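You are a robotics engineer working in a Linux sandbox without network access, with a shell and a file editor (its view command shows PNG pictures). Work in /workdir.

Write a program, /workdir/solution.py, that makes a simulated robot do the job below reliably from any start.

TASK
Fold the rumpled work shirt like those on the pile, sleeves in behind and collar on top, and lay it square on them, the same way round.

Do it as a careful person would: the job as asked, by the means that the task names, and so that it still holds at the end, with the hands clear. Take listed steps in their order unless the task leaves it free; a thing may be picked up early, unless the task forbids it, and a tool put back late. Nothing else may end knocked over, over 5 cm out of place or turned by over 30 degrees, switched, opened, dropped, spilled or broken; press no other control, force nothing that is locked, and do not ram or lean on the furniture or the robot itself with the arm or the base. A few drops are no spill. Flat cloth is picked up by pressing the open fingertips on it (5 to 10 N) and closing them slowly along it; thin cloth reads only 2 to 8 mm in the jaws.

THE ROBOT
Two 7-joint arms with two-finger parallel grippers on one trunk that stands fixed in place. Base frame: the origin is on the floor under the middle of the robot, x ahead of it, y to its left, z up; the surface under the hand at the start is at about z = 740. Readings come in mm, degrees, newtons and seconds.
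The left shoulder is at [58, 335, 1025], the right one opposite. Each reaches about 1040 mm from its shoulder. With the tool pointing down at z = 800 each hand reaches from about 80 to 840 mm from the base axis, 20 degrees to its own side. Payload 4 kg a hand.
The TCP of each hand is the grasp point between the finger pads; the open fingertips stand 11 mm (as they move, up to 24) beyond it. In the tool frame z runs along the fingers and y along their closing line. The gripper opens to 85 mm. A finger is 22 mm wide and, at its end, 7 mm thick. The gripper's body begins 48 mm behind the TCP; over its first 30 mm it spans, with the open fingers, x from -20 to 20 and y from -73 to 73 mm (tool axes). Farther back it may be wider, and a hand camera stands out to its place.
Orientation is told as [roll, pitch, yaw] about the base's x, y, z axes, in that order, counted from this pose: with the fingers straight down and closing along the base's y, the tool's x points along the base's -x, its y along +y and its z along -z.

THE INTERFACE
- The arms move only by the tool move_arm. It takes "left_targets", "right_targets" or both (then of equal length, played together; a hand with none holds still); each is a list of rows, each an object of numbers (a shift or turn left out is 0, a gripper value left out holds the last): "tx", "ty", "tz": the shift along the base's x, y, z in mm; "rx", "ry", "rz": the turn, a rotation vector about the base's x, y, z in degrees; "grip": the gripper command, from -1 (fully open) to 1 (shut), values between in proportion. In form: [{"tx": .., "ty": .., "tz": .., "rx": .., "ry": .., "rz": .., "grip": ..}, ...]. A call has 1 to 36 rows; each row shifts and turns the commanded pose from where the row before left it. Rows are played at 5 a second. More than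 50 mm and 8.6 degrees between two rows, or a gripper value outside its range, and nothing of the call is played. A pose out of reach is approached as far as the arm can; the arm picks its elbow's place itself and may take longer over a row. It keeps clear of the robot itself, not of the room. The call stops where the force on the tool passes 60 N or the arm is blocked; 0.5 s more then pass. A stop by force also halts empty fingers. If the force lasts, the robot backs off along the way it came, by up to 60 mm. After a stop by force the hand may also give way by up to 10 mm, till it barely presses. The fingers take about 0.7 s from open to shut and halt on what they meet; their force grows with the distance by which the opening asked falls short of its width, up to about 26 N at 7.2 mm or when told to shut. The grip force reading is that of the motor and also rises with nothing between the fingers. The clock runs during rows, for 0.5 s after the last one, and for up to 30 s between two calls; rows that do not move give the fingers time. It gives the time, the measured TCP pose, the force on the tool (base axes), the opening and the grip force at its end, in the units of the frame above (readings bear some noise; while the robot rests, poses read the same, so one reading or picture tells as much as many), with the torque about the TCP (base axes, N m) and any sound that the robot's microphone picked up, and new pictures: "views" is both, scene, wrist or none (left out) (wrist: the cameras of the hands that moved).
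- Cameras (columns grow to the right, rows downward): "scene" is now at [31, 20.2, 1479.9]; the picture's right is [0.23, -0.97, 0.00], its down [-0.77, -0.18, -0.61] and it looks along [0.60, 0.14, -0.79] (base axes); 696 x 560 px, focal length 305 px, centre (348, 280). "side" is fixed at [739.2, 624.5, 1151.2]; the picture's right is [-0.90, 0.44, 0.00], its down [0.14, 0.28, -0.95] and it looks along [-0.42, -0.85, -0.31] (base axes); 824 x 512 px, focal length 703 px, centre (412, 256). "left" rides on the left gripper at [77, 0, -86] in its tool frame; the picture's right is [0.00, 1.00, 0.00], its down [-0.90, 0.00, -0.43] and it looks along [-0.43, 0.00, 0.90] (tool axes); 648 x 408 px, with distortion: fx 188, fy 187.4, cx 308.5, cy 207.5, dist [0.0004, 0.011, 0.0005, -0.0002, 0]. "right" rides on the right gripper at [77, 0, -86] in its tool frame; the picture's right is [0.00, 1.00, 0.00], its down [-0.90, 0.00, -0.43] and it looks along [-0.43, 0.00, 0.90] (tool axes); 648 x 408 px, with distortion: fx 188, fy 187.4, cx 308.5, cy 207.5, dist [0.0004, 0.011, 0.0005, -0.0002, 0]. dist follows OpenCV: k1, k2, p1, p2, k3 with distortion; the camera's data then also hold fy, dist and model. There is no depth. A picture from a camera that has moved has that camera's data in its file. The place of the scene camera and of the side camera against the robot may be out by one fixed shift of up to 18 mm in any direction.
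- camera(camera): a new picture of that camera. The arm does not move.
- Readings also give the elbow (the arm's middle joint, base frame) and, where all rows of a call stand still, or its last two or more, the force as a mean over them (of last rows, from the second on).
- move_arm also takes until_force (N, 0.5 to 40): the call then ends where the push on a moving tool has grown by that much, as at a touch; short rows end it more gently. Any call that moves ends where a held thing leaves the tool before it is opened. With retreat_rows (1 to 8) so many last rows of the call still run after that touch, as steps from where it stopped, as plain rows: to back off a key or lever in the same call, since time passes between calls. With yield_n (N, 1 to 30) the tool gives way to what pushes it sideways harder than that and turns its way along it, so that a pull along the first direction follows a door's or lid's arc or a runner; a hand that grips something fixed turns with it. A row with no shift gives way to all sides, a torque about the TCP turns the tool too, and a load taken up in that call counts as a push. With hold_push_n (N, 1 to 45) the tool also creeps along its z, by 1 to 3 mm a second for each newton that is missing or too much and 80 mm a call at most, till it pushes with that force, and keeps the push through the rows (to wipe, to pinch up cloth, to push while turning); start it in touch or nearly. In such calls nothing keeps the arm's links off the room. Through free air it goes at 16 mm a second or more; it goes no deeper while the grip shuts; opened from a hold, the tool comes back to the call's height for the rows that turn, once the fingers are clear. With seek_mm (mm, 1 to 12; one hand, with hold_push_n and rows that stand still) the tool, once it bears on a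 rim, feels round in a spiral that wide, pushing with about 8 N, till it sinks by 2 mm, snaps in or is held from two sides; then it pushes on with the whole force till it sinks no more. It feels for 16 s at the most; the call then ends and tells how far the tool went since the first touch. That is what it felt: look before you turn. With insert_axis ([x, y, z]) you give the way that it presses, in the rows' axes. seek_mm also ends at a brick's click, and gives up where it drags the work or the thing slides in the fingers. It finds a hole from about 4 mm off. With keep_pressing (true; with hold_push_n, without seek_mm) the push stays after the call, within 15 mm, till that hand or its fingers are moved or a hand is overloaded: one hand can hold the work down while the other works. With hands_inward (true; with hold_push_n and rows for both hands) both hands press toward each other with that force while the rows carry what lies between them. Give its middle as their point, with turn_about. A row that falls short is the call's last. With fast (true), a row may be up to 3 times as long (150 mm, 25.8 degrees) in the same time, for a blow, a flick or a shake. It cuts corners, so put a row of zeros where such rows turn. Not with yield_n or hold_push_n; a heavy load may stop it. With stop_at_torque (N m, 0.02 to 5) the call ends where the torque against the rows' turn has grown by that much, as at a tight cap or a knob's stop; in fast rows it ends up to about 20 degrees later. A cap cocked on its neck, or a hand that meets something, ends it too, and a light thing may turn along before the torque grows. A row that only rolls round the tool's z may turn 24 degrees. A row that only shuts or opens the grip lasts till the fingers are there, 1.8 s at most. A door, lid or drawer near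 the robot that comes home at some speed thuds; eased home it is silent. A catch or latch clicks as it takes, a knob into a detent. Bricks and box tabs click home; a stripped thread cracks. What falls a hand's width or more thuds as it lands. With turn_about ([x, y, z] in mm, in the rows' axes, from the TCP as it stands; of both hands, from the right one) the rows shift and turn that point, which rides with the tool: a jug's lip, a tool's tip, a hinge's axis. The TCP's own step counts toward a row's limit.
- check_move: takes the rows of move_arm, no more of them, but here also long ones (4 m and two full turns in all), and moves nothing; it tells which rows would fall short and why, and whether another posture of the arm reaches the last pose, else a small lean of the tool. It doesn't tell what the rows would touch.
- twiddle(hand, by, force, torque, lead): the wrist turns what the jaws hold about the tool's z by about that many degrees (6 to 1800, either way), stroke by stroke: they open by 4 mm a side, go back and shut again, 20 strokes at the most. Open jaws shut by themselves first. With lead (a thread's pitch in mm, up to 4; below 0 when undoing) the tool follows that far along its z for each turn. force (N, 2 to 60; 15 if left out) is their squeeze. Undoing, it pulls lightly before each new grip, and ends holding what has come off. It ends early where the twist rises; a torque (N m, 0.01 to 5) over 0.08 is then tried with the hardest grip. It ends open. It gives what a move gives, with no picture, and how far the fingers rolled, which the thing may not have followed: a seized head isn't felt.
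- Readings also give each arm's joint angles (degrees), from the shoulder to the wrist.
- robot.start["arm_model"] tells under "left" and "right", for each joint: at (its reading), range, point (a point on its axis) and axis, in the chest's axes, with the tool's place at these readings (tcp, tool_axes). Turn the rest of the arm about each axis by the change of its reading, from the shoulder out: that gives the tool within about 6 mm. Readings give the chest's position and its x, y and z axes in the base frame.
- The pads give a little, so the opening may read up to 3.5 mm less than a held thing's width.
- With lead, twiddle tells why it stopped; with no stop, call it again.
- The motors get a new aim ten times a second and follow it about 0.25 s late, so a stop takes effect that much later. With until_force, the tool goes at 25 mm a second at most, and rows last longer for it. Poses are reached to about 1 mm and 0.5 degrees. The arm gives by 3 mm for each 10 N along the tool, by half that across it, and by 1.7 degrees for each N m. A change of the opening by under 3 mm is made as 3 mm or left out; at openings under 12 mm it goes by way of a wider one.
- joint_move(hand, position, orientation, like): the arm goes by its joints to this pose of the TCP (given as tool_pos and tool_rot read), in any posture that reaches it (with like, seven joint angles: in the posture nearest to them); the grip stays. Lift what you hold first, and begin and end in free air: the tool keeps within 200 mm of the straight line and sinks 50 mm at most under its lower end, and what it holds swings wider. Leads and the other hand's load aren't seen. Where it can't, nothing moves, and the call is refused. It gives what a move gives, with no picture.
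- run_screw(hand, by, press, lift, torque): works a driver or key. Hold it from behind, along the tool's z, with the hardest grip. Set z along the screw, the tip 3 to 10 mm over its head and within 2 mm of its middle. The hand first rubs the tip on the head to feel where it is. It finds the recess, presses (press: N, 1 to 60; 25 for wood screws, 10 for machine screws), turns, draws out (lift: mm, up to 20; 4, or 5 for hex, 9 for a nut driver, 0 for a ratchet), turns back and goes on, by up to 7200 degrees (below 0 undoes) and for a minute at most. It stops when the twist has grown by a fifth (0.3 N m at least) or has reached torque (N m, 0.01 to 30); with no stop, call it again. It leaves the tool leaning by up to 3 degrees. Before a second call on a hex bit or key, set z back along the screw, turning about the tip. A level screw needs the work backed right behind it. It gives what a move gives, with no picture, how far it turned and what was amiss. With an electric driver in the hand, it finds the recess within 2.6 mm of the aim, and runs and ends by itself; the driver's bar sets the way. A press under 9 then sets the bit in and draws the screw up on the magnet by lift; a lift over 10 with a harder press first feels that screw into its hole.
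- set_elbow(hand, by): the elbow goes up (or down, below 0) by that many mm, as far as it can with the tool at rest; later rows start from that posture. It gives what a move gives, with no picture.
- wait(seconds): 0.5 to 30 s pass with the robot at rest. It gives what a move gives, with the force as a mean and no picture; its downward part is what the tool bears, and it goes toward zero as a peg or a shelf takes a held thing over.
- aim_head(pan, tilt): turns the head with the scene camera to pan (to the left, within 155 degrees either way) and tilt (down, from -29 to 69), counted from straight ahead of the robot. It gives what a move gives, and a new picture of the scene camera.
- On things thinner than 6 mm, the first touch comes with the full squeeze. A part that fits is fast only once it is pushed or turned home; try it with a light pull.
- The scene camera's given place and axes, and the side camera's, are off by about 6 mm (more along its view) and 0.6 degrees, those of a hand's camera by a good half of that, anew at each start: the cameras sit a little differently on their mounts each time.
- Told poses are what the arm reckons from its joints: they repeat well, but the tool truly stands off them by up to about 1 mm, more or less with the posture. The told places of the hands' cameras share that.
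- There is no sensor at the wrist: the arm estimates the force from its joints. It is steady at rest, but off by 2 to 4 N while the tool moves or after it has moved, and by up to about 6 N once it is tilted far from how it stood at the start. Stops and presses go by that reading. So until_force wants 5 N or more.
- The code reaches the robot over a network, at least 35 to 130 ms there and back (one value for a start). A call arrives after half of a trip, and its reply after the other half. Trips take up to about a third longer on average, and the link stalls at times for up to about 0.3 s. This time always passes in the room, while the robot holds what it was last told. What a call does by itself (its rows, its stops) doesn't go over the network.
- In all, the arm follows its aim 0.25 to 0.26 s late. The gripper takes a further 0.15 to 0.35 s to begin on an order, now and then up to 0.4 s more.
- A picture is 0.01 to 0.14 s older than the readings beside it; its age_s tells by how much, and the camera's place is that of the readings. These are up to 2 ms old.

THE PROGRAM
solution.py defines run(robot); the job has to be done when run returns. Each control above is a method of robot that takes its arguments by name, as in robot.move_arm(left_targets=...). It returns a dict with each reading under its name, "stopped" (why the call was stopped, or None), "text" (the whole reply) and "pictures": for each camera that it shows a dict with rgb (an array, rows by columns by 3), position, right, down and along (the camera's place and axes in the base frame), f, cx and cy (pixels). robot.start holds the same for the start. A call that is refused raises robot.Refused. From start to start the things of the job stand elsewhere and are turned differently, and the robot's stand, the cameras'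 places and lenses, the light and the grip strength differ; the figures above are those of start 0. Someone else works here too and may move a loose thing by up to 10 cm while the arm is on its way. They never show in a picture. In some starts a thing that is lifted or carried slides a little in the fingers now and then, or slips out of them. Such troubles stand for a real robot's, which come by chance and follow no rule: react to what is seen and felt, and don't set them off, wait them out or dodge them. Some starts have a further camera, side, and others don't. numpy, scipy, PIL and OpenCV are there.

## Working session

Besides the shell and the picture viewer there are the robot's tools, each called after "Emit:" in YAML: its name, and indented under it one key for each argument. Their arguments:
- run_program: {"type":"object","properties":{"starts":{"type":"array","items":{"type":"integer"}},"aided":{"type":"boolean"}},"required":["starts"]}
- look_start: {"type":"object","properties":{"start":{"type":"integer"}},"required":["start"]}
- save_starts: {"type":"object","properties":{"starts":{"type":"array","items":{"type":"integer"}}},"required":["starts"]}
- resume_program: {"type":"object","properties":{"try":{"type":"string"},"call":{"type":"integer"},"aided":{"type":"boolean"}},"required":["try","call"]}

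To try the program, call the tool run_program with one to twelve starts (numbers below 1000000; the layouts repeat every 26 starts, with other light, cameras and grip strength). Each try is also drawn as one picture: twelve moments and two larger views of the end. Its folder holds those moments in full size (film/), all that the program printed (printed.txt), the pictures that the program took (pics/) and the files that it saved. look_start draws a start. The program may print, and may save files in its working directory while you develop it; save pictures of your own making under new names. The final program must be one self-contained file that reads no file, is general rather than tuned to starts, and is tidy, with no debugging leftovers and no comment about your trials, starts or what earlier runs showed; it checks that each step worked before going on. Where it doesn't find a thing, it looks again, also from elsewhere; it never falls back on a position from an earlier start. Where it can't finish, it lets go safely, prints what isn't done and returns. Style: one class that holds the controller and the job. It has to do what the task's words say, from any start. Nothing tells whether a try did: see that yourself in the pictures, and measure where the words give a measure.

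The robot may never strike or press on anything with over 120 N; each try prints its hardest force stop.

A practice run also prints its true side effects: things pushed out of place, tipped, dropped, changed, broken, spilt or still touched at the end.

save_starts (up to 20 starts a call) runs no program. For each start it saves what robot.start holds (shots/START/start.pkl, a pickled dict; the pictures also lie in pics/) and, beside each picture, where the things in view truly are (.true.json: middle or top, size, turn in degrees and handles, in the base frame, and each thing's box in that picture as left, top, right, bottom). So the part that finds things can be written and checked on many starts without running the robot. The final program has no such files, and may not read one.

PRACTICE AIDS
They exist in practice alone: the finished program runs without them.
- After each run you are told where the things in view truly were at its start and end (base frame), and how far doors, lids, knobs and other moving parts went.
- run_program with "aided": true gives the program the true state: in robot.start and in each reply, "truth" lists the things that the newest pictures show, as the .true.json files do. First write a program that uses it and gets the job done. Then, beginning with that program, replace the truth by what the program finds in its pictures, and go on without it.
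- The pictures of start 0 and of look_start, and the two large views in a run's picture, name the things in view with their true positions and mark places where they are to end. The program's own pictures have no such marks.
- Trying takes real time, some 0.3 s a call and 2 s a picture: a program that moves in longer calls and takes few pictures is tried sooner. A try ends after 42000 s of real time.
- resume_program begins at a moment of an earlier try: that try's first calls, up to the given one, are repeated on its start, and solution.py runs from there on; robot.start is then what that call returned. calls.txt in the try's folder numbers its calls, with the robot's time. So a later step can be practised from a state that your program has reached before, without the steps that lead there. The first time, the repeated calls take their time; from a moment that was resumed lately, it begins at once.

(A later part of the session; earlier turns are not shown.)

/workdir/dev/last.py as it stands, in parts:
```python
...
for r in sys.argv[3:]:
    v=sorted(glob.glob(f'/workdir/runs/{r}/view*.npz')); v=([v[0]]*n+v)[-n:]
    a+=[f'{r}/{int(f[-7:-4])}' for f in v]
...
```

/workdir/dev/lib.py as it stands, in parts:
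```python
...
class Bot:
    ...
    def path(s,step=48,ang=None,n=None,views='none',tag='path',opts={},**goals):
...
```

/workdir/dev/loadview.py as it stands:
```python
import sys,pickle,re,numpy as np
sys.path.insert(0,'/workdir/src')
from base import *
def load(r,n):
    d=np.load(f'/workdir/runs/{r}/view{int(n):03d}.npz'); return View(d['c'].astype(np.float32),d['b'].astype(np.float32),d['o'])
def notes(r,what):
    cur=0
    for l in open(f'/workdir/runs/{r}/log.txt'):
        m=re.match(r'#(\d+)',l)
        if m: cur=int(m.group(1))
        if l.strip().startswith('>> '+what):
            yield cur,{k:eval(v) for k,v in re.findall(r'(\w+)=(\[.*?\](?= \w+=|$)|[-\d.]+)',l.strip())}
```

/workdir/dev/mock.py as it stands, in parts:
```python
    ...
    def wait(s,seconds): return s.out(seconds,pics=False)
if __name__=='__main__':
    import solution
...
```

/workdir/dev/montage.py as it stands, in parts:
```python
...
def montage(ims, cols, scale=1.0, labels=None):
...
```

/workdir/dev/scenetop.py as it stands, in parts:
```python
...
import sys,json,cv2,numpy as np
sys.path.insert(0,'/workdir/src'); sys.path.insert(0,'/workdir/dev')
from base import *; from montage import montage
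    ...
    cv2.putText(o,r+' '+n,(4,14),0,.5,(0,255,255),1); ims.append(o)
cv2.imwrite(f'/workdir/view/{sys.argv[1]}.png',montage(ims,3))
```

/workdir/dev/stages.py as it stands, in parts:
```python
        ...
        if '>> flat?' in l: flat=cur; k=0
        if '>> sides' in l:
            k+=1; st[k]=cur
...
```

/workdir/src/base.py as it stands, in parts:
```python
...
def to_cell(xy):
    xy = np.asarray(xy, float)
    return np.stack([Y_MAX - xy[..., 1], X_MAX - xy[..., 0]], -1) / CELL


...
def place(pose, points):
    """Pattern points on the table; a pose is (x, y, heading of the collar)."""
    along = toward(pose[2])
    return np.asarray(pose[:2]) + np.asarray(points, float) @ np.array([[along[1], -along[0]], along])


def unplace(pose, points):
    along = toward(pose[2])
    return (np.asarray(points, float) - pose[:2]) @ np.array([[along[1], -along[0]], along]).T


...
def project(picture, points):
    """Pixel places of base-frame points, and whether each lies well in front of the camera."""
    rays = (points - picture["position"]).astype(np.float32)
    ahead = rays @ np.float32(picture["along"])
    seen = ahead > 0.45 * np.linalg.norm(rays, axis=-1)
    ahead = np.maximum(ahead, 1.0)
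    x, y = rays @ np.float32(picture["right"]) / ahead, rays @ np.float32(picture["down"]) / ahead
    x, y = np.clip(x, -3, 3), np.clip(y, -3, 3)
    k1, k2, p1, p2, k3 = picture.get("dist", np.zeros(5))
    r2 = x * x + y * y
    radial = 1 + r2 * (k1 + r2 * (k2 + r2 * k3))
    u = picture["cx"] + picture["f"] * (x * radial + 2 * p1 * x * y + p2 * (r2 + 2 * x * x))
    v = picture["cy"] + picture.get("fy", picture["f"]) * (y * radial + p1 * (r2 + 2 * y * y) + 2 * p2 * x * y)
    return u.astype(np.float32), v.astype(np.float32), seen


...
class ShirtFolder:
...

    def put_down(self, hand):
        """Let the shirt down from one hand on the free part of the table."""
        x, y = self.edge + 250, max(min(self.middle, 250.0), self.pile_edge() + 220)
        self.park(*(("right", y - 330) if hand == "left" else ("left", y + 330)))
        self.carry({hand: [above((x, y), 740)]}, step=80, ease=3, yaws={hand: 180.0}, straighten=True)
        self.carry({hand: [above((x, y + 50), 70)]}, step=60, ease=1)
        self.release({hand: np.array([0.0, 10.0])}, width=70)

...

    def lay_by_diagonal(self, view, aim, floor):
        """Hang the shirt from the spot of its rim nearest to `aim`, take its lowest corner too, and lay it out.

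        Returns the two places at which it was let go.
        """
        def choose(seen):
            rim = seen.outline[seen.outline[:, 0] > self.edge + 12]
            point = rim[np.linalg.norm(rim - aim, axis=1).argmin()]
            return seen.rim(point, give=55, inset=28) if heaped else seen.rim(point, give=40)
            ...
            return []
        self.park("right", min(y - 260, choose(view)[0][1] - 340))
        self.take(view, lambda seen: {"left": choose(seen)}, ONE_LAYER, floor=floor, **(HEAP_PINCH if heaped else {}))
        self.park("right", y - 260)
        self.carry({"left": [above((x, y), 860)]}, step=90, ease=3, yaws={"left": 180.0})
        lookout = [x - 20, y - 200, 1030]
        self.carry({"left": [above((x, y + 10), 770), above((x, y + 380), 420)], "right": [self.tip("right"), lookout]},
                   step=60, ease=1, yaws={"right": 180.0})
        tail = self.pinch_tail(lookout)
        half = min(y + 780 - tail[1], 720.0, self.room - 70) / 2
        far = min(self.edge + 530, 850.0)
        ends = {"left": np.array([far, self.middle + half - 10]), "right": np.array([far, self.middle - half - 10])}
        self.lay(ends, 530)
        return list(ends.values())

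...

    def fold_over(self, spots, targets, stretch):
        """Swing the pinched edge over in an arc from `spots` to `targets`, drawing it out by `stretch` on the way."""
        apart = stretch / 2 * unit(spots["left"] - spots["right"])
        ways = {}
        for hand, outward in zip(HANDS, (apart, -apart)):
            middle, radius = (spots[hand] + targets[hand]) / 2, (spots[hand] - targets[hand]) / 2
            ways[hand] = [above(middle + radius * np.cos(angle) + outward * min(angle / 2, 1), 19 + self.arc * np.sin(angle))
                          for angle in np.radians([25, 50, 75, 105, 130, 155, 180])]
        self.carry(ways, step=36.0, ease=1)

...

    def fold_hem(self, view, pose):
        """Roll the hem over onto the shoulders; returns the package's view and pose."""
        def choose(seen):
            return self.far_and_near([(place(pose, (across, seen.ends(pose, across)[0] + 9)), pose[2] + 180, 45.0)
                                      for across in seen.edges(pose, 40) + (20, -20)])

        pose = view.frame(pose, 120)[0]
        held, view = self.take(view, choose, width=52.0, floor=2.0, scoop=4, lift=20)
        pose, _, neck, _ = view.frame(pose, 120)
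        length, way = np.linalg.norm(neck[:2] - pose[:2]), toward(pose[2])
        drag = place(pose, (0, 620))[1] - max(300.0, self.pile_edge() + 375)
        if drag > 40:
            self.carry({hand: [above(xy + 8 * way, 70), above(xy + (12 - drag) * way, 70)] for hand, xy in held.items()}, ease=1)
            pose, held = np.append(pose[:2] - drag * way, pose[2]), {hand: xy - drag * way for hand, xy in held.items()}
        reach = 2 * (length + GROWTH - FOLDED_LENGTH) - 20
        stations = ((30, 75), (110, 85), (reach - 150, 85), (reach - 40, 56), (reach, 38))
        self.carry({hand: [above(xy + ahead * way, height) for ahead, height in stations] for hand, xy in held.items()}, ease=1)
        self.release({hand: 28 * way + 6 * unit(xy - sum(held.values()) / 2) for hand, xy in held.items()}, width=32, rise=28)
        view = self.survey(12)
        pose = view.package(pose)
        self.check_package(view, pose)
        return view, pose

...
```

```bash
cd /workdir; for d in runs/022_start*; do echo "=== ${d##*/}"; grep -E 'PRINT|>> (flat|sides|error|package|placed|true|stack|returned)|QUIT' $d/log.txt | sed 's/, /,/g; s/\.0\b//g; s/^ *>> //' | uniq | cut -c1-250; done
```

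```text
=== 022_start27
flat? pose=[505,-89,80.4] collar=15 length=652.5 skew=11.7 hem=9.2 width=0 up=0 creases=0.031
flat? pose=[684,-240,67.9] collar=12.3 length=639.5 skew=8 hem=7 width=386.3 up=0 creases=0.023
flat? pose=[619,-335,91.8] collar=1.5 length=662 skew=1.8 hem=2 width=476.6 up=1 creases=0.004
flat? pose=[639,-317,89.7] collar=1.9 length=664.1 skew=1.6 hem=1.5 width=474.1 up=0 creases=0.002
sides held=[[215.3,587.4],[224.8,14.3]] stops=[86,24] pose=[639,-317,89.7] edges=[[-241.2,84.8],[-239.8,92.2],[-244.6,99.5],[-331.3,106.7],[-315.9,118.1]] neck=[0,662.1]
error error=[-28,-37.6]
PRINT Attempt 1 did not work out: a side is not folded straight.
flat? pose=[561,-324,83.2] collar=4.1 length=673.7 skew=4.5 hem=6.1 width=329.2 up=0 creases=0.073
flat? pose=[635,-340,91] collar=1.2 length=661.1 skew=2.1 hem=2 width=458.1 up=1 creases=0.041
flat? pose=[624,-315,91.2] collar=2.3 length=663.6 skew=0.733 hem=0.025 width=470.3 up=0 creases=0.002
sides held=[[241.6,583.8],[217.5,5.8]] stops=[114,54] pose=[631.4,-313.4,91.7] edges=[[-240.5,126],[-240.9,131.3],[-238.6,133.6],[-306,132.4],[-296.5,138]] neck=[0.2,660.7]
error error=[-2.6,1.4]
sides held=[[-272.5,567.4],[-223.7,10.8]] stops=[72,30.6] pose=[631.4,-313.4,91.7] edges=[[-104.3,122],[-115.1,127.3],[-130.4,125.9],[-145.9,124.4],[-148.5,132]] neck=[-4.3,658.5]
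error error=[10.3,-13.1]
package pose=[608.4,34.6,91.3] edges=[[-127.9,134.4],[-130.8,137.3],[-139.9,138.2],[-149,139],[-164.2,142],[-127.4,142.8],[-122.5,147.8]] ends=[[5.9,296],[1,323.1],[-2.7,311.6],[-2.4,315.9],[2.8,301]] neck=[-4.8,308.6]
PRINT The folded shirt measures 276 by 323 mm.
PRINT Attempt 2 did not work out: something sticks out of the folded shirt.
flat? pose=[611,41,99] collar=15 length=639.6 skew=9.7 hem=7.5 width=36.5 up=0 creases=0.049
flat? pose=[664,-148,62.6] collar=10.3 length=596.2 skew=17.6 hem=9.2 width=262.2 up=0 creases=0.104
flat? pose=[660,-213,39.4] collar=15 length=627.5 skew=0.38 hem=1.3 width=218 up=0 creases=0.042
flat? pose=[671,-283,81.3] collar=8 length=607.9 skew=39.8 hem=15.1 width=388.2 up=0 creases=0.052
QUIT
=== 022_start32
flat? pose=[515,-271,76.7] collar=15 length=650.2 skew=10.7 hem=13.9 width=0 up=0 creases=0.024
flat? pose=[628,-343,62.5] collar=9.5 length=549.3 skew=3.1 hem=4.4 width=246.2 up=0 creases=0.042
flat? pose=[609,-419,86.7] collar=4.7 length=581.5 skew=32.2 hem=25.6 width=136.8 up=1 creases=0.074
flat? pose=[621,-475,93.3] collar=1.8 length=646 skew=2.8 hem=1.2 width=446.9 up=0 creases=0.004
sides held=[[241.2,565.8],[209.1,16.2]] stops=[86,24] pose=[621.3,-474.9,93.2] edges=[[-227.2,119.4],[-237.3,127.7],[-246.9,133.7],[-332.7,136.7],[-309.8,131.2]] neck=[-2.2,645.9]
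error error=[0.5,-2.8]
sides held=[[-295,557.7],[-206.7,7.9]] stops=[47.5,34.8] pose=[621.3,-474.9,93.2] edges=[[-111.2,119.4],[-127.3,125.6],[-140.5,130.1],[-144,130.6],[-141.5,125]] neck=[-6.4,647.3]
error error=[8.4,-4.7]
PRINT Attempt 1 did not work out: the cloth is out of reach.
flat? pose=[637,-475,95.1] collar=6.3 length=649.6 skew=3.4 hem=5.9 width=231 up=0 creases=0.131
flat? pose=[652,-407,62] collar=12.4 length=611.4 skew=17.5 hem=3.5 width=312.2 up=0 creases=0.084
flat? pose=[589,-429,105.8] collar=2.7 length=578.9 skew=0.526 hem=15.1 width=399.7 up=0 creases=0.05
flat? pose=[574,-485,95.8] collar=2.9 length=621.9 skew=1.1 hem=7.5 width=438.6 up=0 creases=0.011
sides held=[[251.2,555.5],[226.5,-21.3]] stops=[85.5,26.8] pose=[575.9,-484.2,95.9] edges=[[-237.6,103.3],[-212.3,110.6],[-214.4,121.1],[-263.8,191.6],[-225.4,128.6]] neck=[4.6,619.4]
error error=[44.9,-19.5]
PRINT Attempt 2 did not work out: a side is not folded straight.
flat? pose=[497,-490,88.4] collar=4.3 length=622.6 skew=7.2 hem=3.4 width=316.4 up=0 creases=0.081
flat? pose=[629,-418,78] collar=8.4 length=652.9 skew=12.1 hem=11.4 width=311.1 up=0 creases=0.036
flat? pose=[584,-475,89.7] collar=2.3 length=644.8 skew=2.7 hem=0.436 width=456.1 up=1 creases=0.001
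flat? pose=[606,-481,91.2] collar=2.1 length=661.8 skew=0.538 hem=0.606 width=448.1 up=0 creases=0.001
QUIT
=== 022_start36
flat? pose=[478,429,97.3] collar=15 length=652.7 skew=11.3 hem=9.2 width=0 up=0 creases=0.027
flat? pose=[624,182,61.8] collar=9.6 length=590.6 skew=8.2 hem=6.5 width=292 up=0 creases=0.115
flat? pose=[613,99,67.4] collar=12.8 length=680.8 skew=8.8 hem=3.7 width=372.3 up=0 creases=0.042
flat? pose=[641,68,95.3] collar=1.2 length=638.3 skew=0.907 hem=5 width=452.9 up=1 creases=0.053
flat? pose=[589,81,88.6] collar=1.5 length=667.7 skew=0.44 hem=0.813 width=472.4 up=0 creases=0.004
sides held=[[218.1,594.9],[221.4,11.6]] stops=[86,24] pose=[593.6,77.4,88.1] edges=[[-235.2,99.1],[-236.9,99.7],[-239.9,100.7],[-329,97.6],[-320.6,101.6]] neck=[3.1,664.8]
error error=[-36.7,-27.7]
PRINT Attempt 1 did not work out: a side is not folded straight.
flat? pose=[525,80,94.3] collar=4.7 length=652.1 skew=8.9 hem=6.4 width=339.6 up=0 creases=0.053
flat? pose=[612,43,94.6] collar=1.1 length=664.3 skew=0.922 hem=0.399 width=475.7 up=1 creases=0.011
flat? pose=[613,71,91.8] collar=1.8 length=656.8 skew=2.3 hem=1.6 width=454.6 up=0 creases=0.015
sides held=[[232.4,589.1],[213.2,5]] stops=[116,51.7] pose=[619.2,70,91.9] edges=[[-226.1,110.4],[-224.4,116.1],[-221.3,123.3],[-333.9,124.4],[-272.1,136.5]] neck=[5,655.7]
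error error=[-10,-13.2]
sides held=[[-283.3,541.4],[-215.7,16.7]] stops=[69.6,45.2] pose=[619.2,70,91.9] edges=[[-121.9,102.4],[-130.3,106.1],[-145.1,117.2],[-146.1,120.3],[-150.1,134.5]] neck=[3.9,655.4]
error error=[6.7,-3.8]
package pose=[625.7,116.4,87] edges=[[-123.7,126.9],[-127.8,127.1],[-131.9,130.4],[-136,132.6],[-140.1,134.8],[-139.9,140.1],[-136.3,142.5]] ends=[[-16.4,318.2],[-10.6,344.4],[-0.7,334.2],[11.3,344.3],[15.4,331.8]] neck=[12.8,331.3]
PRINT The folded shirt measures 269 by 349 mm.
stack pose=[624.4,115.7,86.7] held=[[106.9,50.9],[-107.9,19.3]] hang=305
true corners=[[134.4,132.6],[-141.2,137.8],[-130.4,-164.6],[115.9,-201.6]] centre=[-1.4,-34.2] neck=[-20.9,162.3] own=[[-11,116.1],[100.1,43.9],[129.2,61.5],[-56.9,37.4]] top=49
placed edges=[[-134.9,129],[-136,130.2],[-146.2,147.1],[-148.2,142.5],[-148,139.6]] ends=[[-184.4,158.9],[-188.6,177.4],[-198.4,168.7],[-202.4,179.2],[-202.8,155]] print=[-31,-13.1] slant=1.8 creases=0.032
PRINT On the pile it overhangs by 25 mm,and its print is 31 mm out of place.
PRINT Attempt 2 did not work out: the shirt does not lie square on the pile.
true corners=[[134.4,132.6],[-141.2,137.8],[-130.4,-164.6],[115.9,-201.6]] centre=[-1.4,-34.2] neck=[-20.9,162.3] own=[[-11,116.1],[100.1,43.9],[129.2,61.5],[-56.9,37.4]] top=49
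flat? pose=[542,200,106.1] collar=15 length=647.1 skew=10.9 hem=11 width=0 up=0 creases=0.042
PRINT Spreading the shirt again: the cloth slipped out of the fingers.
flat? pose=[465,137,90] collar=15 length=640 skew=10.7 hem=6.1 width=0 up=0 creases=0.077
QUIT
=== 022_start38
flat? pose=[547,-138,99.5] collar=15 length=651.9 skew=11.3 hem=10.7 width=0 up=0 creases=0.037
flat? pose=[737,-209,67.3] collar=11.4 length=602.6 skew=13 hem=5.5 width=240.5 up=0 creases=0.108
flat? pose=[658,-82,61.1] collar=12.4 length=511.1 skew=26.2 hem=26.8 width=244.4 up=0 creases=0.028
flat? pose=[605,-226,63.5] collar=8 length=578.5 skew=57.1 hem=10.6 width=548.3 up=0 creases=0.046
flat? pose=[674,-209,68.2] collar=12.8 length=613.2 skew=33.2 hem=6.7 width=456.8 up=0 creases=0.023
flat? pose=[633,-198,80.2] collar=9.3 length=540.6 skew=66.4 hem=1.7 width=529.4 up=0 creases=0.021
flat? pose=[507,-23,27.5] collar=15 length=605.6 skew=5.3 hem=3.6 width=323.7 up=0 creases=0.033
flat? pose=[714,-187,94] collar=13.3 length=525.2 skew=36.9 hem=8 width=450.9 up=0 creases=0.033
flat? pose=[470,-9,49.6] collar=10.2 length=375.9 skew=54 hem=27 width=224.1 up=0 creases=0.059
QUIT
=== 022_start46
flat? pose=[521,-199,79.1] collar=15 length=653.8 skew=11.5 hem=9.5 width=0 up=0 creases=0.029
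flat? pose=[876,-465,108.4] collar=3.5 length=642.5 skew=17.3 hem=2.8 width=77.8 up=0 creases=0.017
flat? pose=[675,-445,96.7] collar=3.7 length=638.6 skew=2.3 hem=4 width=401.9 up=1 creases=0.031
flat? pose=[629,-425,90.4] collar=1.1 length=667.1 skew=1.6 hem=0.876 width=462.1 up=0 creases=0
sides held=[[230.3,592.7],[222.1,18.2]] stops=[86,24] pose=[628.6,-428.2,89.8] edges=[[-230.8,85.3],[-235.2,88.8],[-233.8,102.2],[-320.4,103.7],[-300.8,113.2]] neck=[1.8,663.8]
error error=[-28.4,-39.8]
PRINT Attempt 1 did not work out: a side is not folded straight.
flat? pose=[557,-431,96] collar=3.9 length=649.9 skew=10.7 hem=6.4 width=316.7 up=0 creases=0.036
flat? pose=[656,-442,91.1] collar=1.5 length=654.1 skew=0.347 hem=1.9 width=474.1 up=1 creases=0.049
flat? pose=[617,-422,90.2] collar=1.2 length=669.1 skew=0.221 hem=0.725 width=468 up=0 creases=0
sides held=[[256.4,585.6],[225.1,5.1]] stops=[114.4,54] pose=[628,-422.8,90.8] edges=[[-239.5,114.7],[-236,126.2],[-236,128.2],[-311.9,128.3],[-306.2,131.9]] neck=[2.8,665.4]
error error=[-7.6,-5.4]
sides held=[[-282.4,568.1],[-226.6,15.1]] stops=[68.2,37.4] pose=[628,-422.8,90.8] edges=[[-113.5,102.7],[-123.9,112.2],[-131.9,114.2],[-137.9,114.3],[-144.2,123.9]] neck=[-4.8,664]
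error error=[1.2,-10.5]
package pose=[610.6,-78.1,91.1] edges=[[-120.1,126.1],[-123.3,126.9],[-124.5,127.7],[-133.6,128.5],[-144.8,131.3],[-128.1,136.1],[-127.4,134.9]] ends=[[4.3,308.4],[3.5,345.6],[-2,326.3],[-1.5,328.8],[-2.2,304]] neck=[6.7,325.4]
PRINT The folded shirt measures 262 by 346 mm.
stack pose=[610.7,-78.1,91.2] held=[[106.9,32.2],[-104.4,37]] hang=300.7
true corners=[[124.5,146.7],[-149.1,131.4],[-121.9,-177.6],[122.1,-169.8]] centre=[-4.1,-17.2] neck=[-15.8,148.4] own=[[-51.4,139.5],[61.1,153.4],[128.9,62.8],[-65.3,61.7]] top=39
placed edges=[[-130,130.8],[-132.2,126.8],[-144.5,136.2],[-155.9,139.1],[-154.9,133.7]] ends=[[-185.8,151.1],[-187.2,175.5],[-179.5,165.6],[-175.2,175.4],[-174.9,153.6]] print=[-13.1,-19] slant=1.1 creases=0.006
PRINT On the pile it overhangs by 17 mm,and its print is 23 mm out of place.
true corners=[[124.5,146.7],[-149.1,131.4],[-121.9,-177.6],[122.1,-169.8]] centre=[-4.1,-17.2] neck=[-15.8,148.4] own=[[-51.4,139.5],[61.1,153.4],[128.9,62.8],[-65.3,61.7]] top=39
true corners=[[124,147],[-149.6,131.9],[-123,-177],[121.2,-170]] centre=[-3.8,-17.3] neck=[-15.5,149.3] own=[[-51.9,139.7],[61.4,153.7],[127.8,64.1],[-66.5,61.5]] top=39
returned pose=[604.2,-738,-5.7] home=[612.3,-736.3,-5.5]
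PRINT The shirt lies folded on the pile.
=== 022_start51
flat? pose=[495,266,81.7] collar=15 length=651.4 skew=11.4 hem=11.1 width=0 up=0 creases=0.02
flat? pose=[569,125,59.5] collar=12.9 length=621.4 skew=25.8 hem=0.503 width=323.8 up=0 creases=0.067
flat? pose=[625,-17,96.8] collar=1.3 length=641.4 skew=0.911 hem=2.9 width=451.7 up=1 creases=0.02
flat? pose=[609,-14,90.8] collar=1.3 length=656 skew=0.8 hem=0.768 width=466 up=0 creases=0.009
sides held=[[240.9,578.9],[209.3,-1.4]] stops=[86,24] pose=[627.3,-13.7,92.1] edges=[[-232.1,86.4],[-238.1,106.5],[-240.3,122.1],[-334.8,125.4],[-288.6,116]] neck=[-2.2,653.7]
error error=[-12.7,-24.9]
sides held=[[-287.6,548.2],[-221.8,9]] stops=[68.1,56] pose=[627.3,-13.7,92.1] edges=[[-120.2,78.4],[-128,98.4],[-136.4,112.1],[-142.8,119.6],[-138.5,112.1]] neck=[-4.5,653.8]
error error=[2.7,-12.7]
package pose=[626.5,37.8,92.9] edges=[[-127.4,125.5],[-125.3,127.6],[-126.9,131.3],[-133,131.3],[-137,129.8],[-139.1,131.3],[-117,129.9]] ends=[[-2,304.3],[-0.2,338.2],[-0.1,328.9],[0.4,330.7],[2.3,324.9]] neck=[20,325.9]
PRINT The folded shirt measures 259 by 350 mm.
stack pose=[626.6,46.8,93] held=[[108.7,45.7],[-109.9,41.1]] hang=293.6
true corners=[[96.7,148.6],[-148.7,115.1],[-100.2,-200],[130.8,-183.4]] centre=[0.1,-34.5] neck=[-47.8,143.3] own=[[-30.7,103],[65.5,100.8],[131.9,67.5],[-80.8,56.4]] top=45
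placed edges=[[-129.9,133],[-138.3,123.2],[-157.7,137.2],[-162.1,150.2],[-155.9,139]] ends=[[-194.2,151.2],[-205.9,175.6],[-190.9,167.2],[-185.6,180.2],[-184.2,158.2]] print=[-26.2,-27.6] slant=13.6 creases=0.09
PRINT On the pile it overhangs by 27 mm,and its print is 32 mm out of place.
PRINT Attempt 1 did not work out: the shirt does not lie square on the pile.
true corners=[[96.7,148.6],[-148.7,115.1],[-100.2,-200],[130.8,-183.4]] centre=[0.1,-34.5] neck=[-47.8,143.3] own=[[-30.7,103],[65.5,100.8],[131.9,67.5],[-80.8,56.4]] top=45
flat? pose=[449,192,61.8] collar=15 length=662.5 skew=13.5 hem=14 width=0 up=0 creases=0.057
PRINT Spreading the shirt again: the right hand fell short.
flat? pose=[444,203,80.2] collar=15 length=647.4 skew=12.2 hem=14.6 width=0 up=0 creases=0.051
QUIT
```

```bash
cd /workdir; cat > dev/folds.py <<'E'
# folds.py out RUN... : for each side fold: view before, scene at the end of the arc, view after; all in the shirt's frame
import sys,json,cv2,re,glob,numpy as np
sys.path.insert(0,'/workdir/src'); sys.path.insert(0,'/workdir/dev')
from loadview import *; from montage import montage
S=1.35
A,B=np.meshgrid(np.arange(290,-300,-S),np.arange(700,-50,-S),indexing='ij')
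def grid(o,t):
    for c in(130,0,-130): o[int((290-c)/S),::4]=(0,255,255)
    cv2.putText(o,t,(4,14),0,.5,(0,255,255),1); return o
def top(r,n,xy):
    v=load(r,n); c=to_cell(xy).astype(np.float32)
    return np.ascontiguousarray(np.clip((cv2.remap(v.colours,c,None,cv2.INTER_CUBIC)[...,::-1]-20)*1.6,0,255).astype(np.uint8))
def scene(r,k,xy):
    f=sorted(glob.glob(f'/workdir/runs/{r}/pics/*_scene.png'))[1:][k][:-4]; j=json.load(open(f+'.json')); im=cv2.imread(f+'.png')
    pic={k:np.array(j[k],float) for k in('position','right','down','along')}; pic.update(f=j['f'],cx=j['cx'],cy=j['cy'])
    u,v,_=project(pic,np.dstack([xy,np.full(A.shape,745.)])); return np.clip((cv2.remap(im,u,v,cv2.INTER_CUBIC)-10.)*1.6,0,255).astype(np.uint8)
def scenes(r):
    k=-1; out={}
    for l in open(f'/workdir/runs/{r}/log.txt'):
        m=re.match(r'#(\d+) \S+ (\w+)<?(\w*)\((\d+)',l)
        if not m: continue
        a,b=m.group(2),m.group(3)
        if a=='prepare' and m.group(4)=='0': k+=1
        elif a in('lay','fold_over','fold_hem','stack','put_down','lay_by_diagonal','pinch_tail') and int(m.group(4)): k+=1; out[int(m.group(1))]=(k,a)
    return out
if __name__=='__main__':
  ims=[]
  for a in sys.argv[2:]:
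    r,which=a.split('/'); sc=scenes(r); views=sorted(int(f[-7:-4]) for f in glob.glob(f'/workdir/runs/{r}/view*.npz'))
    N=list(notes(r,'sides'))
    for w in which:
        n,k=N[int(w)]; xy=place(np.array(k['pose']),np.dstack([A,B]).reshape(-1,2)).reshape(A.shape+(2,))
        c=max(x for x in sc if x<n and sc[x][1]=='fold_over'); before=max(v for v in views if v<c)
        ims+=[grid(top(r,before,xy),f'{r} {before}'),grid(scene(r,sc[c][0],xy),f'arc {c} stops {k["stops"]}'),grid(top(r,n,xy),f'after {n}')]
  cv2.imwrite(f'/workdir/view/{sys.argv[1]}.png',montage(ims,3))
E
python3 - <<'E'
import sys,glob; sys.path.insert(0,'/workdir/dev')
from folds import *
for r in ('022_start27','022_start46','021_start11'):
    print(r,max(k for k,_ in scenes(r).values())+1,len(glob.glob(f'/workdir/runs/{r}/pics/*_scene.png'))-1)
E
python3 dev/folds.py st 022_start27/012 022_start46/0
```

```text
022_start27 31 31
022_start46 20 20
021_start11 15 15
```

View /workdir/view/st.png

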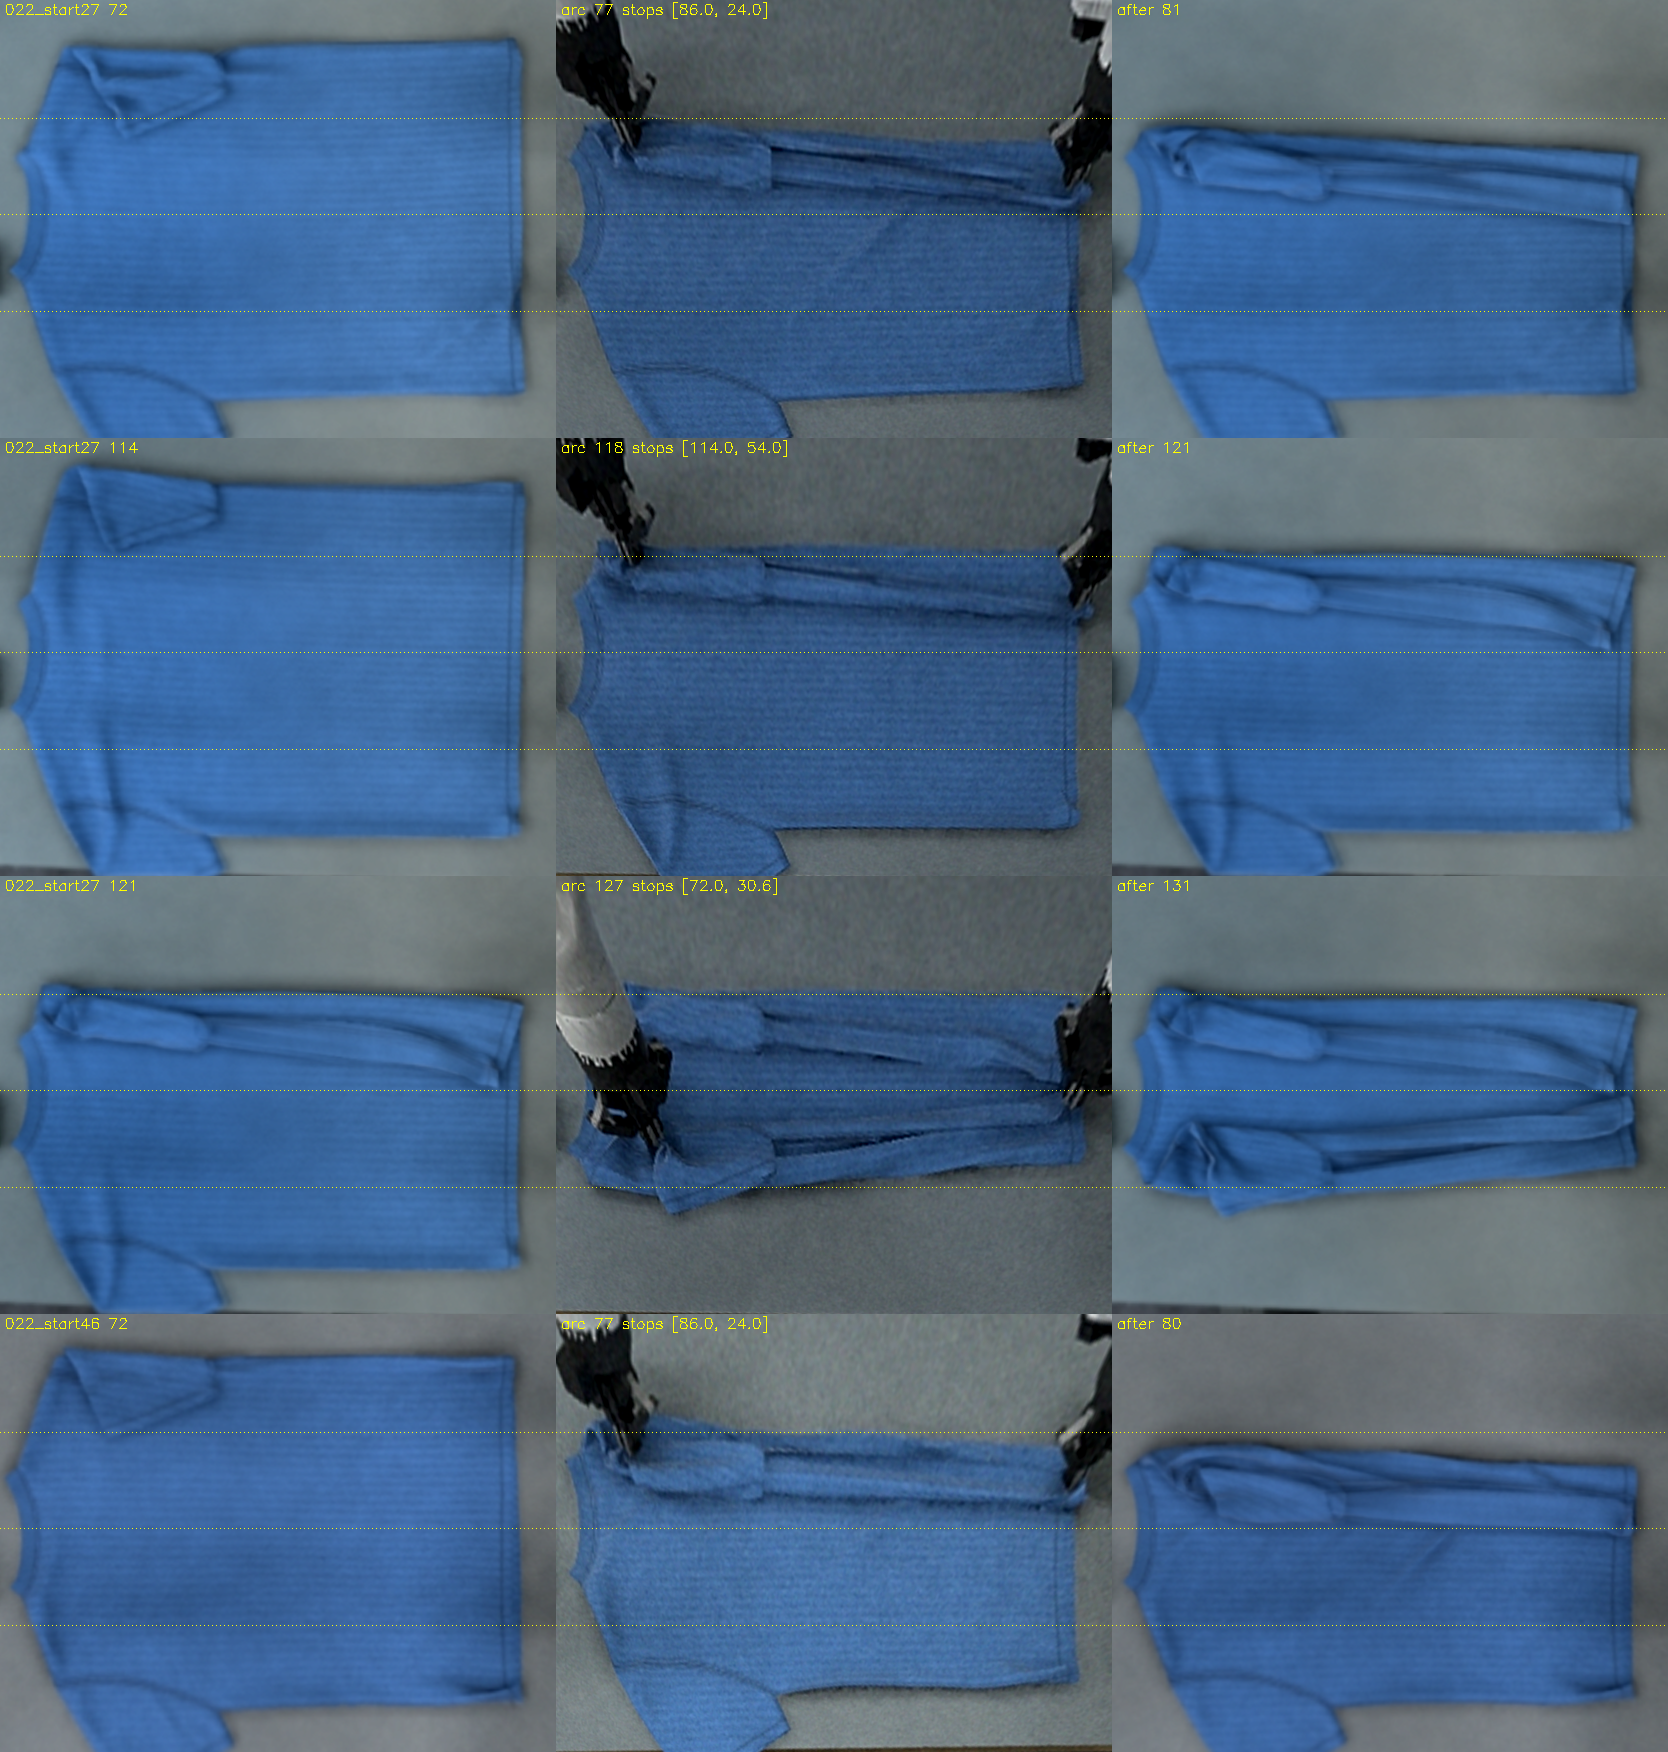

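```bash
cd /workdir; python3 - <<'E'
import sys,glob,re; sys.path.insert(0,'/workdir/dev')
from loadview import *
for d in sorted(glob.glob('/workdir/runs/02[012]_start*')):
    r=d.split('/')[-1]; T=None; Tp=None; w=None; end=None
    for l in open(d+'/log.txt'):
        if l.startswith('     T '): Tp=T; T=np.array(eval(l[7:l.index(']]')+2]),float)
        m=re.match(r'#(\d+) \S+ (\S+?)\(.*L\[(.*?)\] w(\S+) t(\d+).*R\[(.*?)\] w(\S+) t(\d+)',l)
        if m and m.group(2).startswith('fold_over'): w=(m.group(4),m.group(7)); end=np.array([eval(m.group(3)),eval(m.group(6))],float)
        if '>> sides' in l:
            k={k:eval(v) for k,v in re.findall(r'(\w+)=(\[.*?\](?= \w+=|$)|[-\d.]+)',l.strip())}; pose=np.array(k['pose']); s=1 if k['held'][0][0]>0 else -1
            c0=unplace(pose,Tp[:2,:2]); i=(s*c0[:,0]).argmax(); c=unplace(pose,T[:2,:2])[i]
            E=np.array(k['edges'])[:,int(s>0)]*s; e=unplace(pose,end[:,:2])
            print(r[:3],r[9:].rjust(2),'far ' if s>0 else 'near','w',w,'held',np.array(k['held']).astype(int).tolist(),'c0',c0[i].astype(int),int(Tp[i,2]-740),'hand',(s*e[:,0]).astype(int),'corner',int(s*c[0]),int(c[1]),int(T[i,2]-740),'F',E.astype(int),'lost',int(s*c0[i,0]-(2*E[0]-s*c[0])))
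E
cat > /tmp/z.py <<'E'
import sys,cv2; sys.path.insert(0,'/workdir/dev')
from folds import *
ims=[]
for r,ws in (('022_start27',(0,1)),('022_start46',(0,)),('021_start1',(0,)),('021_start11',(0,)),('021_start21',(0,)),('022_start32',(0,)),('022_start36',(0,))):
    N=list(notes(r,'sides'))
    for w in ws:
        n,k=N[w]; A,B=np.meshgrid(np.arange(180,-50,-.55),np.arange(680,-30,-.65),indexing='ij'); xy=place(np.array(k['pose']),np.dstack([A,B]).reshape(-1,2)).reshape(A.shape+(2,))
        o=top(r,n,xy); g=o.astype(np.float32); g=np.clip(g+1.5*(g-cv2.GaussianBlur(g,(0,0),12)),0,255).astype(np.uint8); cv2.putText(g,f'{r} {n}',(4,14),0,.5,(0,255,255),1); ims.append(g)
cv2.imwrite('/workdir/view/st.png',montage(ims,2))
E
python3 /tmp/z.py
```

```text
020 18 far  w ('2.5', '2.5') held [[228, 583], [219, 6]] c0 [225  -3] 18 hand [108  84] corner 63 5 24 F [141 152 157 156 138] lost 4
020 18 near w ('2.8', '2.8') held [[-287, 567], [-217, 11]] c0 [-222   -1] 10 hand [49 83] corner 43 2 23 F [136 140 141 141 137] lost -7
020 21 far  w ('4.1', '2.4') held [[226, 571], [221, 14]] c0 [239   7] 11 hand [106  79] corner 61 12 15 F [141 155 161 152 136] lost 18
020 21 near w ('3.2', '3.2') held [[-291, 553], [-223, 2]] c0 [-237   -8] 9 hand [48 75] corner 39 8 26 F [135 141 142 138 132] lost 7
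020 22 far  w ('3.5', '2.9') held [[240, 572], [220, 10]] c0 [206  -6] 2 hand [94 75] corner 27 -2 14 F [149 148 149 142 130] lost -64
020 22 near w ('4.4', '2.4') held [[-279, 545], [-211, 9]] c0 [-185    7] 2 hand [70 91] corner 114 6 13 F [152 156 147 136 125] lost -3
020  3 far  w ('3.6', '2.9') held [[244, 583], [215, -2]] c0 [215 -12] 8 hand [86 79] corner 27 0 25 F [109 115 124 123 122] lost 24
020  3 near w ('2.3', '3.2') held [[-258, 554], [-216, 25]] c0 [-211    9] 2 hand [106 117] corner 58 17 14 F [132 158 174 193 134] lost 3
020  6 far  w ('3.6', '2.9') held [[196, 582], [222, 13]] c0 [190  -9] 2 hand [138  84] corner 60 1 8 F [160 163 168 163 150] lost -70
020  6 near w ('4.3', '2.9') held [[-270, 535], [-225, 4]] c0 [-191   -7] 2 hand [56 62] corner 95 -3 10 F [141 149 137 128 110] lost 2
020  8 far  w ('3.5', '3.2') held [[204, 598], [216, 17]] c0 [219  12] 17 hand [129  99] corner 68 21 25 F [158 167 166 157 132] lost -29
020  8 near w ('3.2', '3.2') held [[-287, 554], [-226, 2]] c0 [-235   -6] 4 hand [48 60] corner 40 7 16 F [114 121 122 120 110] lost 47
021  1 far  w ('3.5', '3.2') held [[236, 583], [222, 12]] c0 [226   6] 5 hand [95 35] corner -13 11 21 F [ 88  97 104 103 102] lost 37
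021  1 far  w ('3.5', '2.9') held [[230, 585], [222, 11]] c0 [222   3] 10 hand [96 38] corner -5 3 21 F [ 92 102 107 110 110] lost 31
021  1 near w ('2.4', '4.5') held [[-295, 554], [-226, 10]] c0 [-232   -1] 2 hand [71 80] corner 44 10 22 F [129 133 136 139 137] lost 18
021  1 far  w ('4.5', '2.9') held [[243, 559], [218, 5]] c0 [224  -2] 13 hand [95 36] corner -30 0 11 F [108 111 114 113 118] lost -23
021 11 far  w ('3.5', '2.3') held [[245, 585], [221, 13]] c0 [224   7] 25 hand [97 39] corner 39 14 27 F [131 139 142 140 137] lost 1
021 11 near w ('3.2', '2.9') held [[-289, 550], [-221, 8]] c0 [-235   -1] 4 hand [55 48] corner 28 15 23 F [104 114 125 137 138] lost 54
021 18 far  w ('3.5', '2.0') held [[234, 577], [220, 8]] c0 [229  -3] 12 hand [93 34] corner -3 8 14 F [119 124 132 131 130] lost -13
021 18 near w ('3.2', '2.8') held [[-283, 555], [-229, 12]] c0 [-241    2] 2 hand [67 61] corner 60 11 23 F [132 139 143 140 135] lost 37
021 21 far  w ('4.3', '2.4') held [[226, 583], [223, 11]] c0 [217   1] 4 hand [97 39] corner 18 19 23 F [140 145 148 146 135] lost -44
021 21 near w ('5.2', '3.6') held [[-291, 551], [-226, 8]] c0 [-229    0] 2 hand [48 43] corner 15 12 19 F [118 124 128 124 118] lost 8
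021  8 far  w ('3.5', '2.9') held [[219, 583], [224, 10]] c0 [234   6] 8 hand [98 40] corner 1 6 16 F [123 123 130 124 120] lost -10
021  8 near w ('2.9', '3.2') held [[-288, 550], [-224, 8]] c0 [-243    3] 8 hand [71 61] corner 22 10 17 F [129 130 139 142 142] lost 6
022 27 far  w ('4.1', '3.5') held [[215, 587], [224, 14]] c0 [235   6] 2 hand [85 23] corner 31 11 10 F [ 84  92  99 106 118] lost 98
022 27 far  w ('6.4', '2.3') held [[241, 583], [217, 5]] c0 [215  -2] 5 hand [113  47] corner 18 34 30 F [126 131 133 132 138] lost -17
022 27 near w ('2.9', '3.2') held [[-272, 567], [-223, 10]] c0 [-239    5] 5 hand [72 31] corner 45 13 13 F [104 115 130 145 148] lost 75
022 32 far  w ('2.8', '3.9') held [[241, 565], [209, 16]] c0 [211  11] 16 hand [85 23] corner 26 9 21 F [119 127 133 136 131] lost 0
022 32 near w ('3.1', '3.9') held [[-295, 557], [-206, 7]] c0 [-220   -5] 2 hand [48 34] corner 56 3 14 F [111 127 140 144 141] lost 54
022 32 far  w ('2.5', '3.1') held [[251, 555], [226, -21]] c0 [200 -31] 2 hand [84 24] corner 4 -22 19 F [103 110 121 191 128] lost 0
022 36 far  w ('4.0', '2.0') held [[218, 594], [221, 11]] c0 [226   1] 10 hand [77 19] corner 21 0 23 F [ 99  99 100  97 101] lost 49
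022 36 far  w ('3.6', '3.2') held [[232, 589], [213, 5]] c0 [217   0] 13 hand [111  44] corner 50 1 18 F [110 116 123 124 136] lost 47
022 36 near w ('3.6', '3.2') held [[-283, 541], [-215, 16]] c0 [-215   14] 2 hand [69 45] corner 44 14 24 F [121 130 145 146 150] lost 16
022 46 far  w ('5.6', '3.3') held [[230, 592], [222, 18]] c0 [231  14] 15 hand [81 26] corner 36 4 31 F [ 85  88 102 103 113] lost 97
022 46 far  w ('4.3', '2.3') held [[256, 585], [225, 5]] c0 [232  -2] 13 hand [111  49] corner 58 19 11 F [114 126 128 128 131] lost 61
022 46 near w ('3.3', '3.3') held [[-282, 568], [-226, 15]] c0 [-239    7] 10 hand [67 37] corner 46 17 21 F [113 123 131 137 144] lost 59
022 51 far  w ('4.0', '2.4') held [[240, 578], [209, -1]] c0 [214 -15] 9 hand [83 12] corner 20 37 16 F [ 86 106 122 125 116] lost 61
022 51 near w ('4.0', '2.4') held [[-287, 548], [-221, 9]] c0 [-227    1] 2 hand [67 55] corner 59 0 12 F [120 128 136 142 138] lost 46
```

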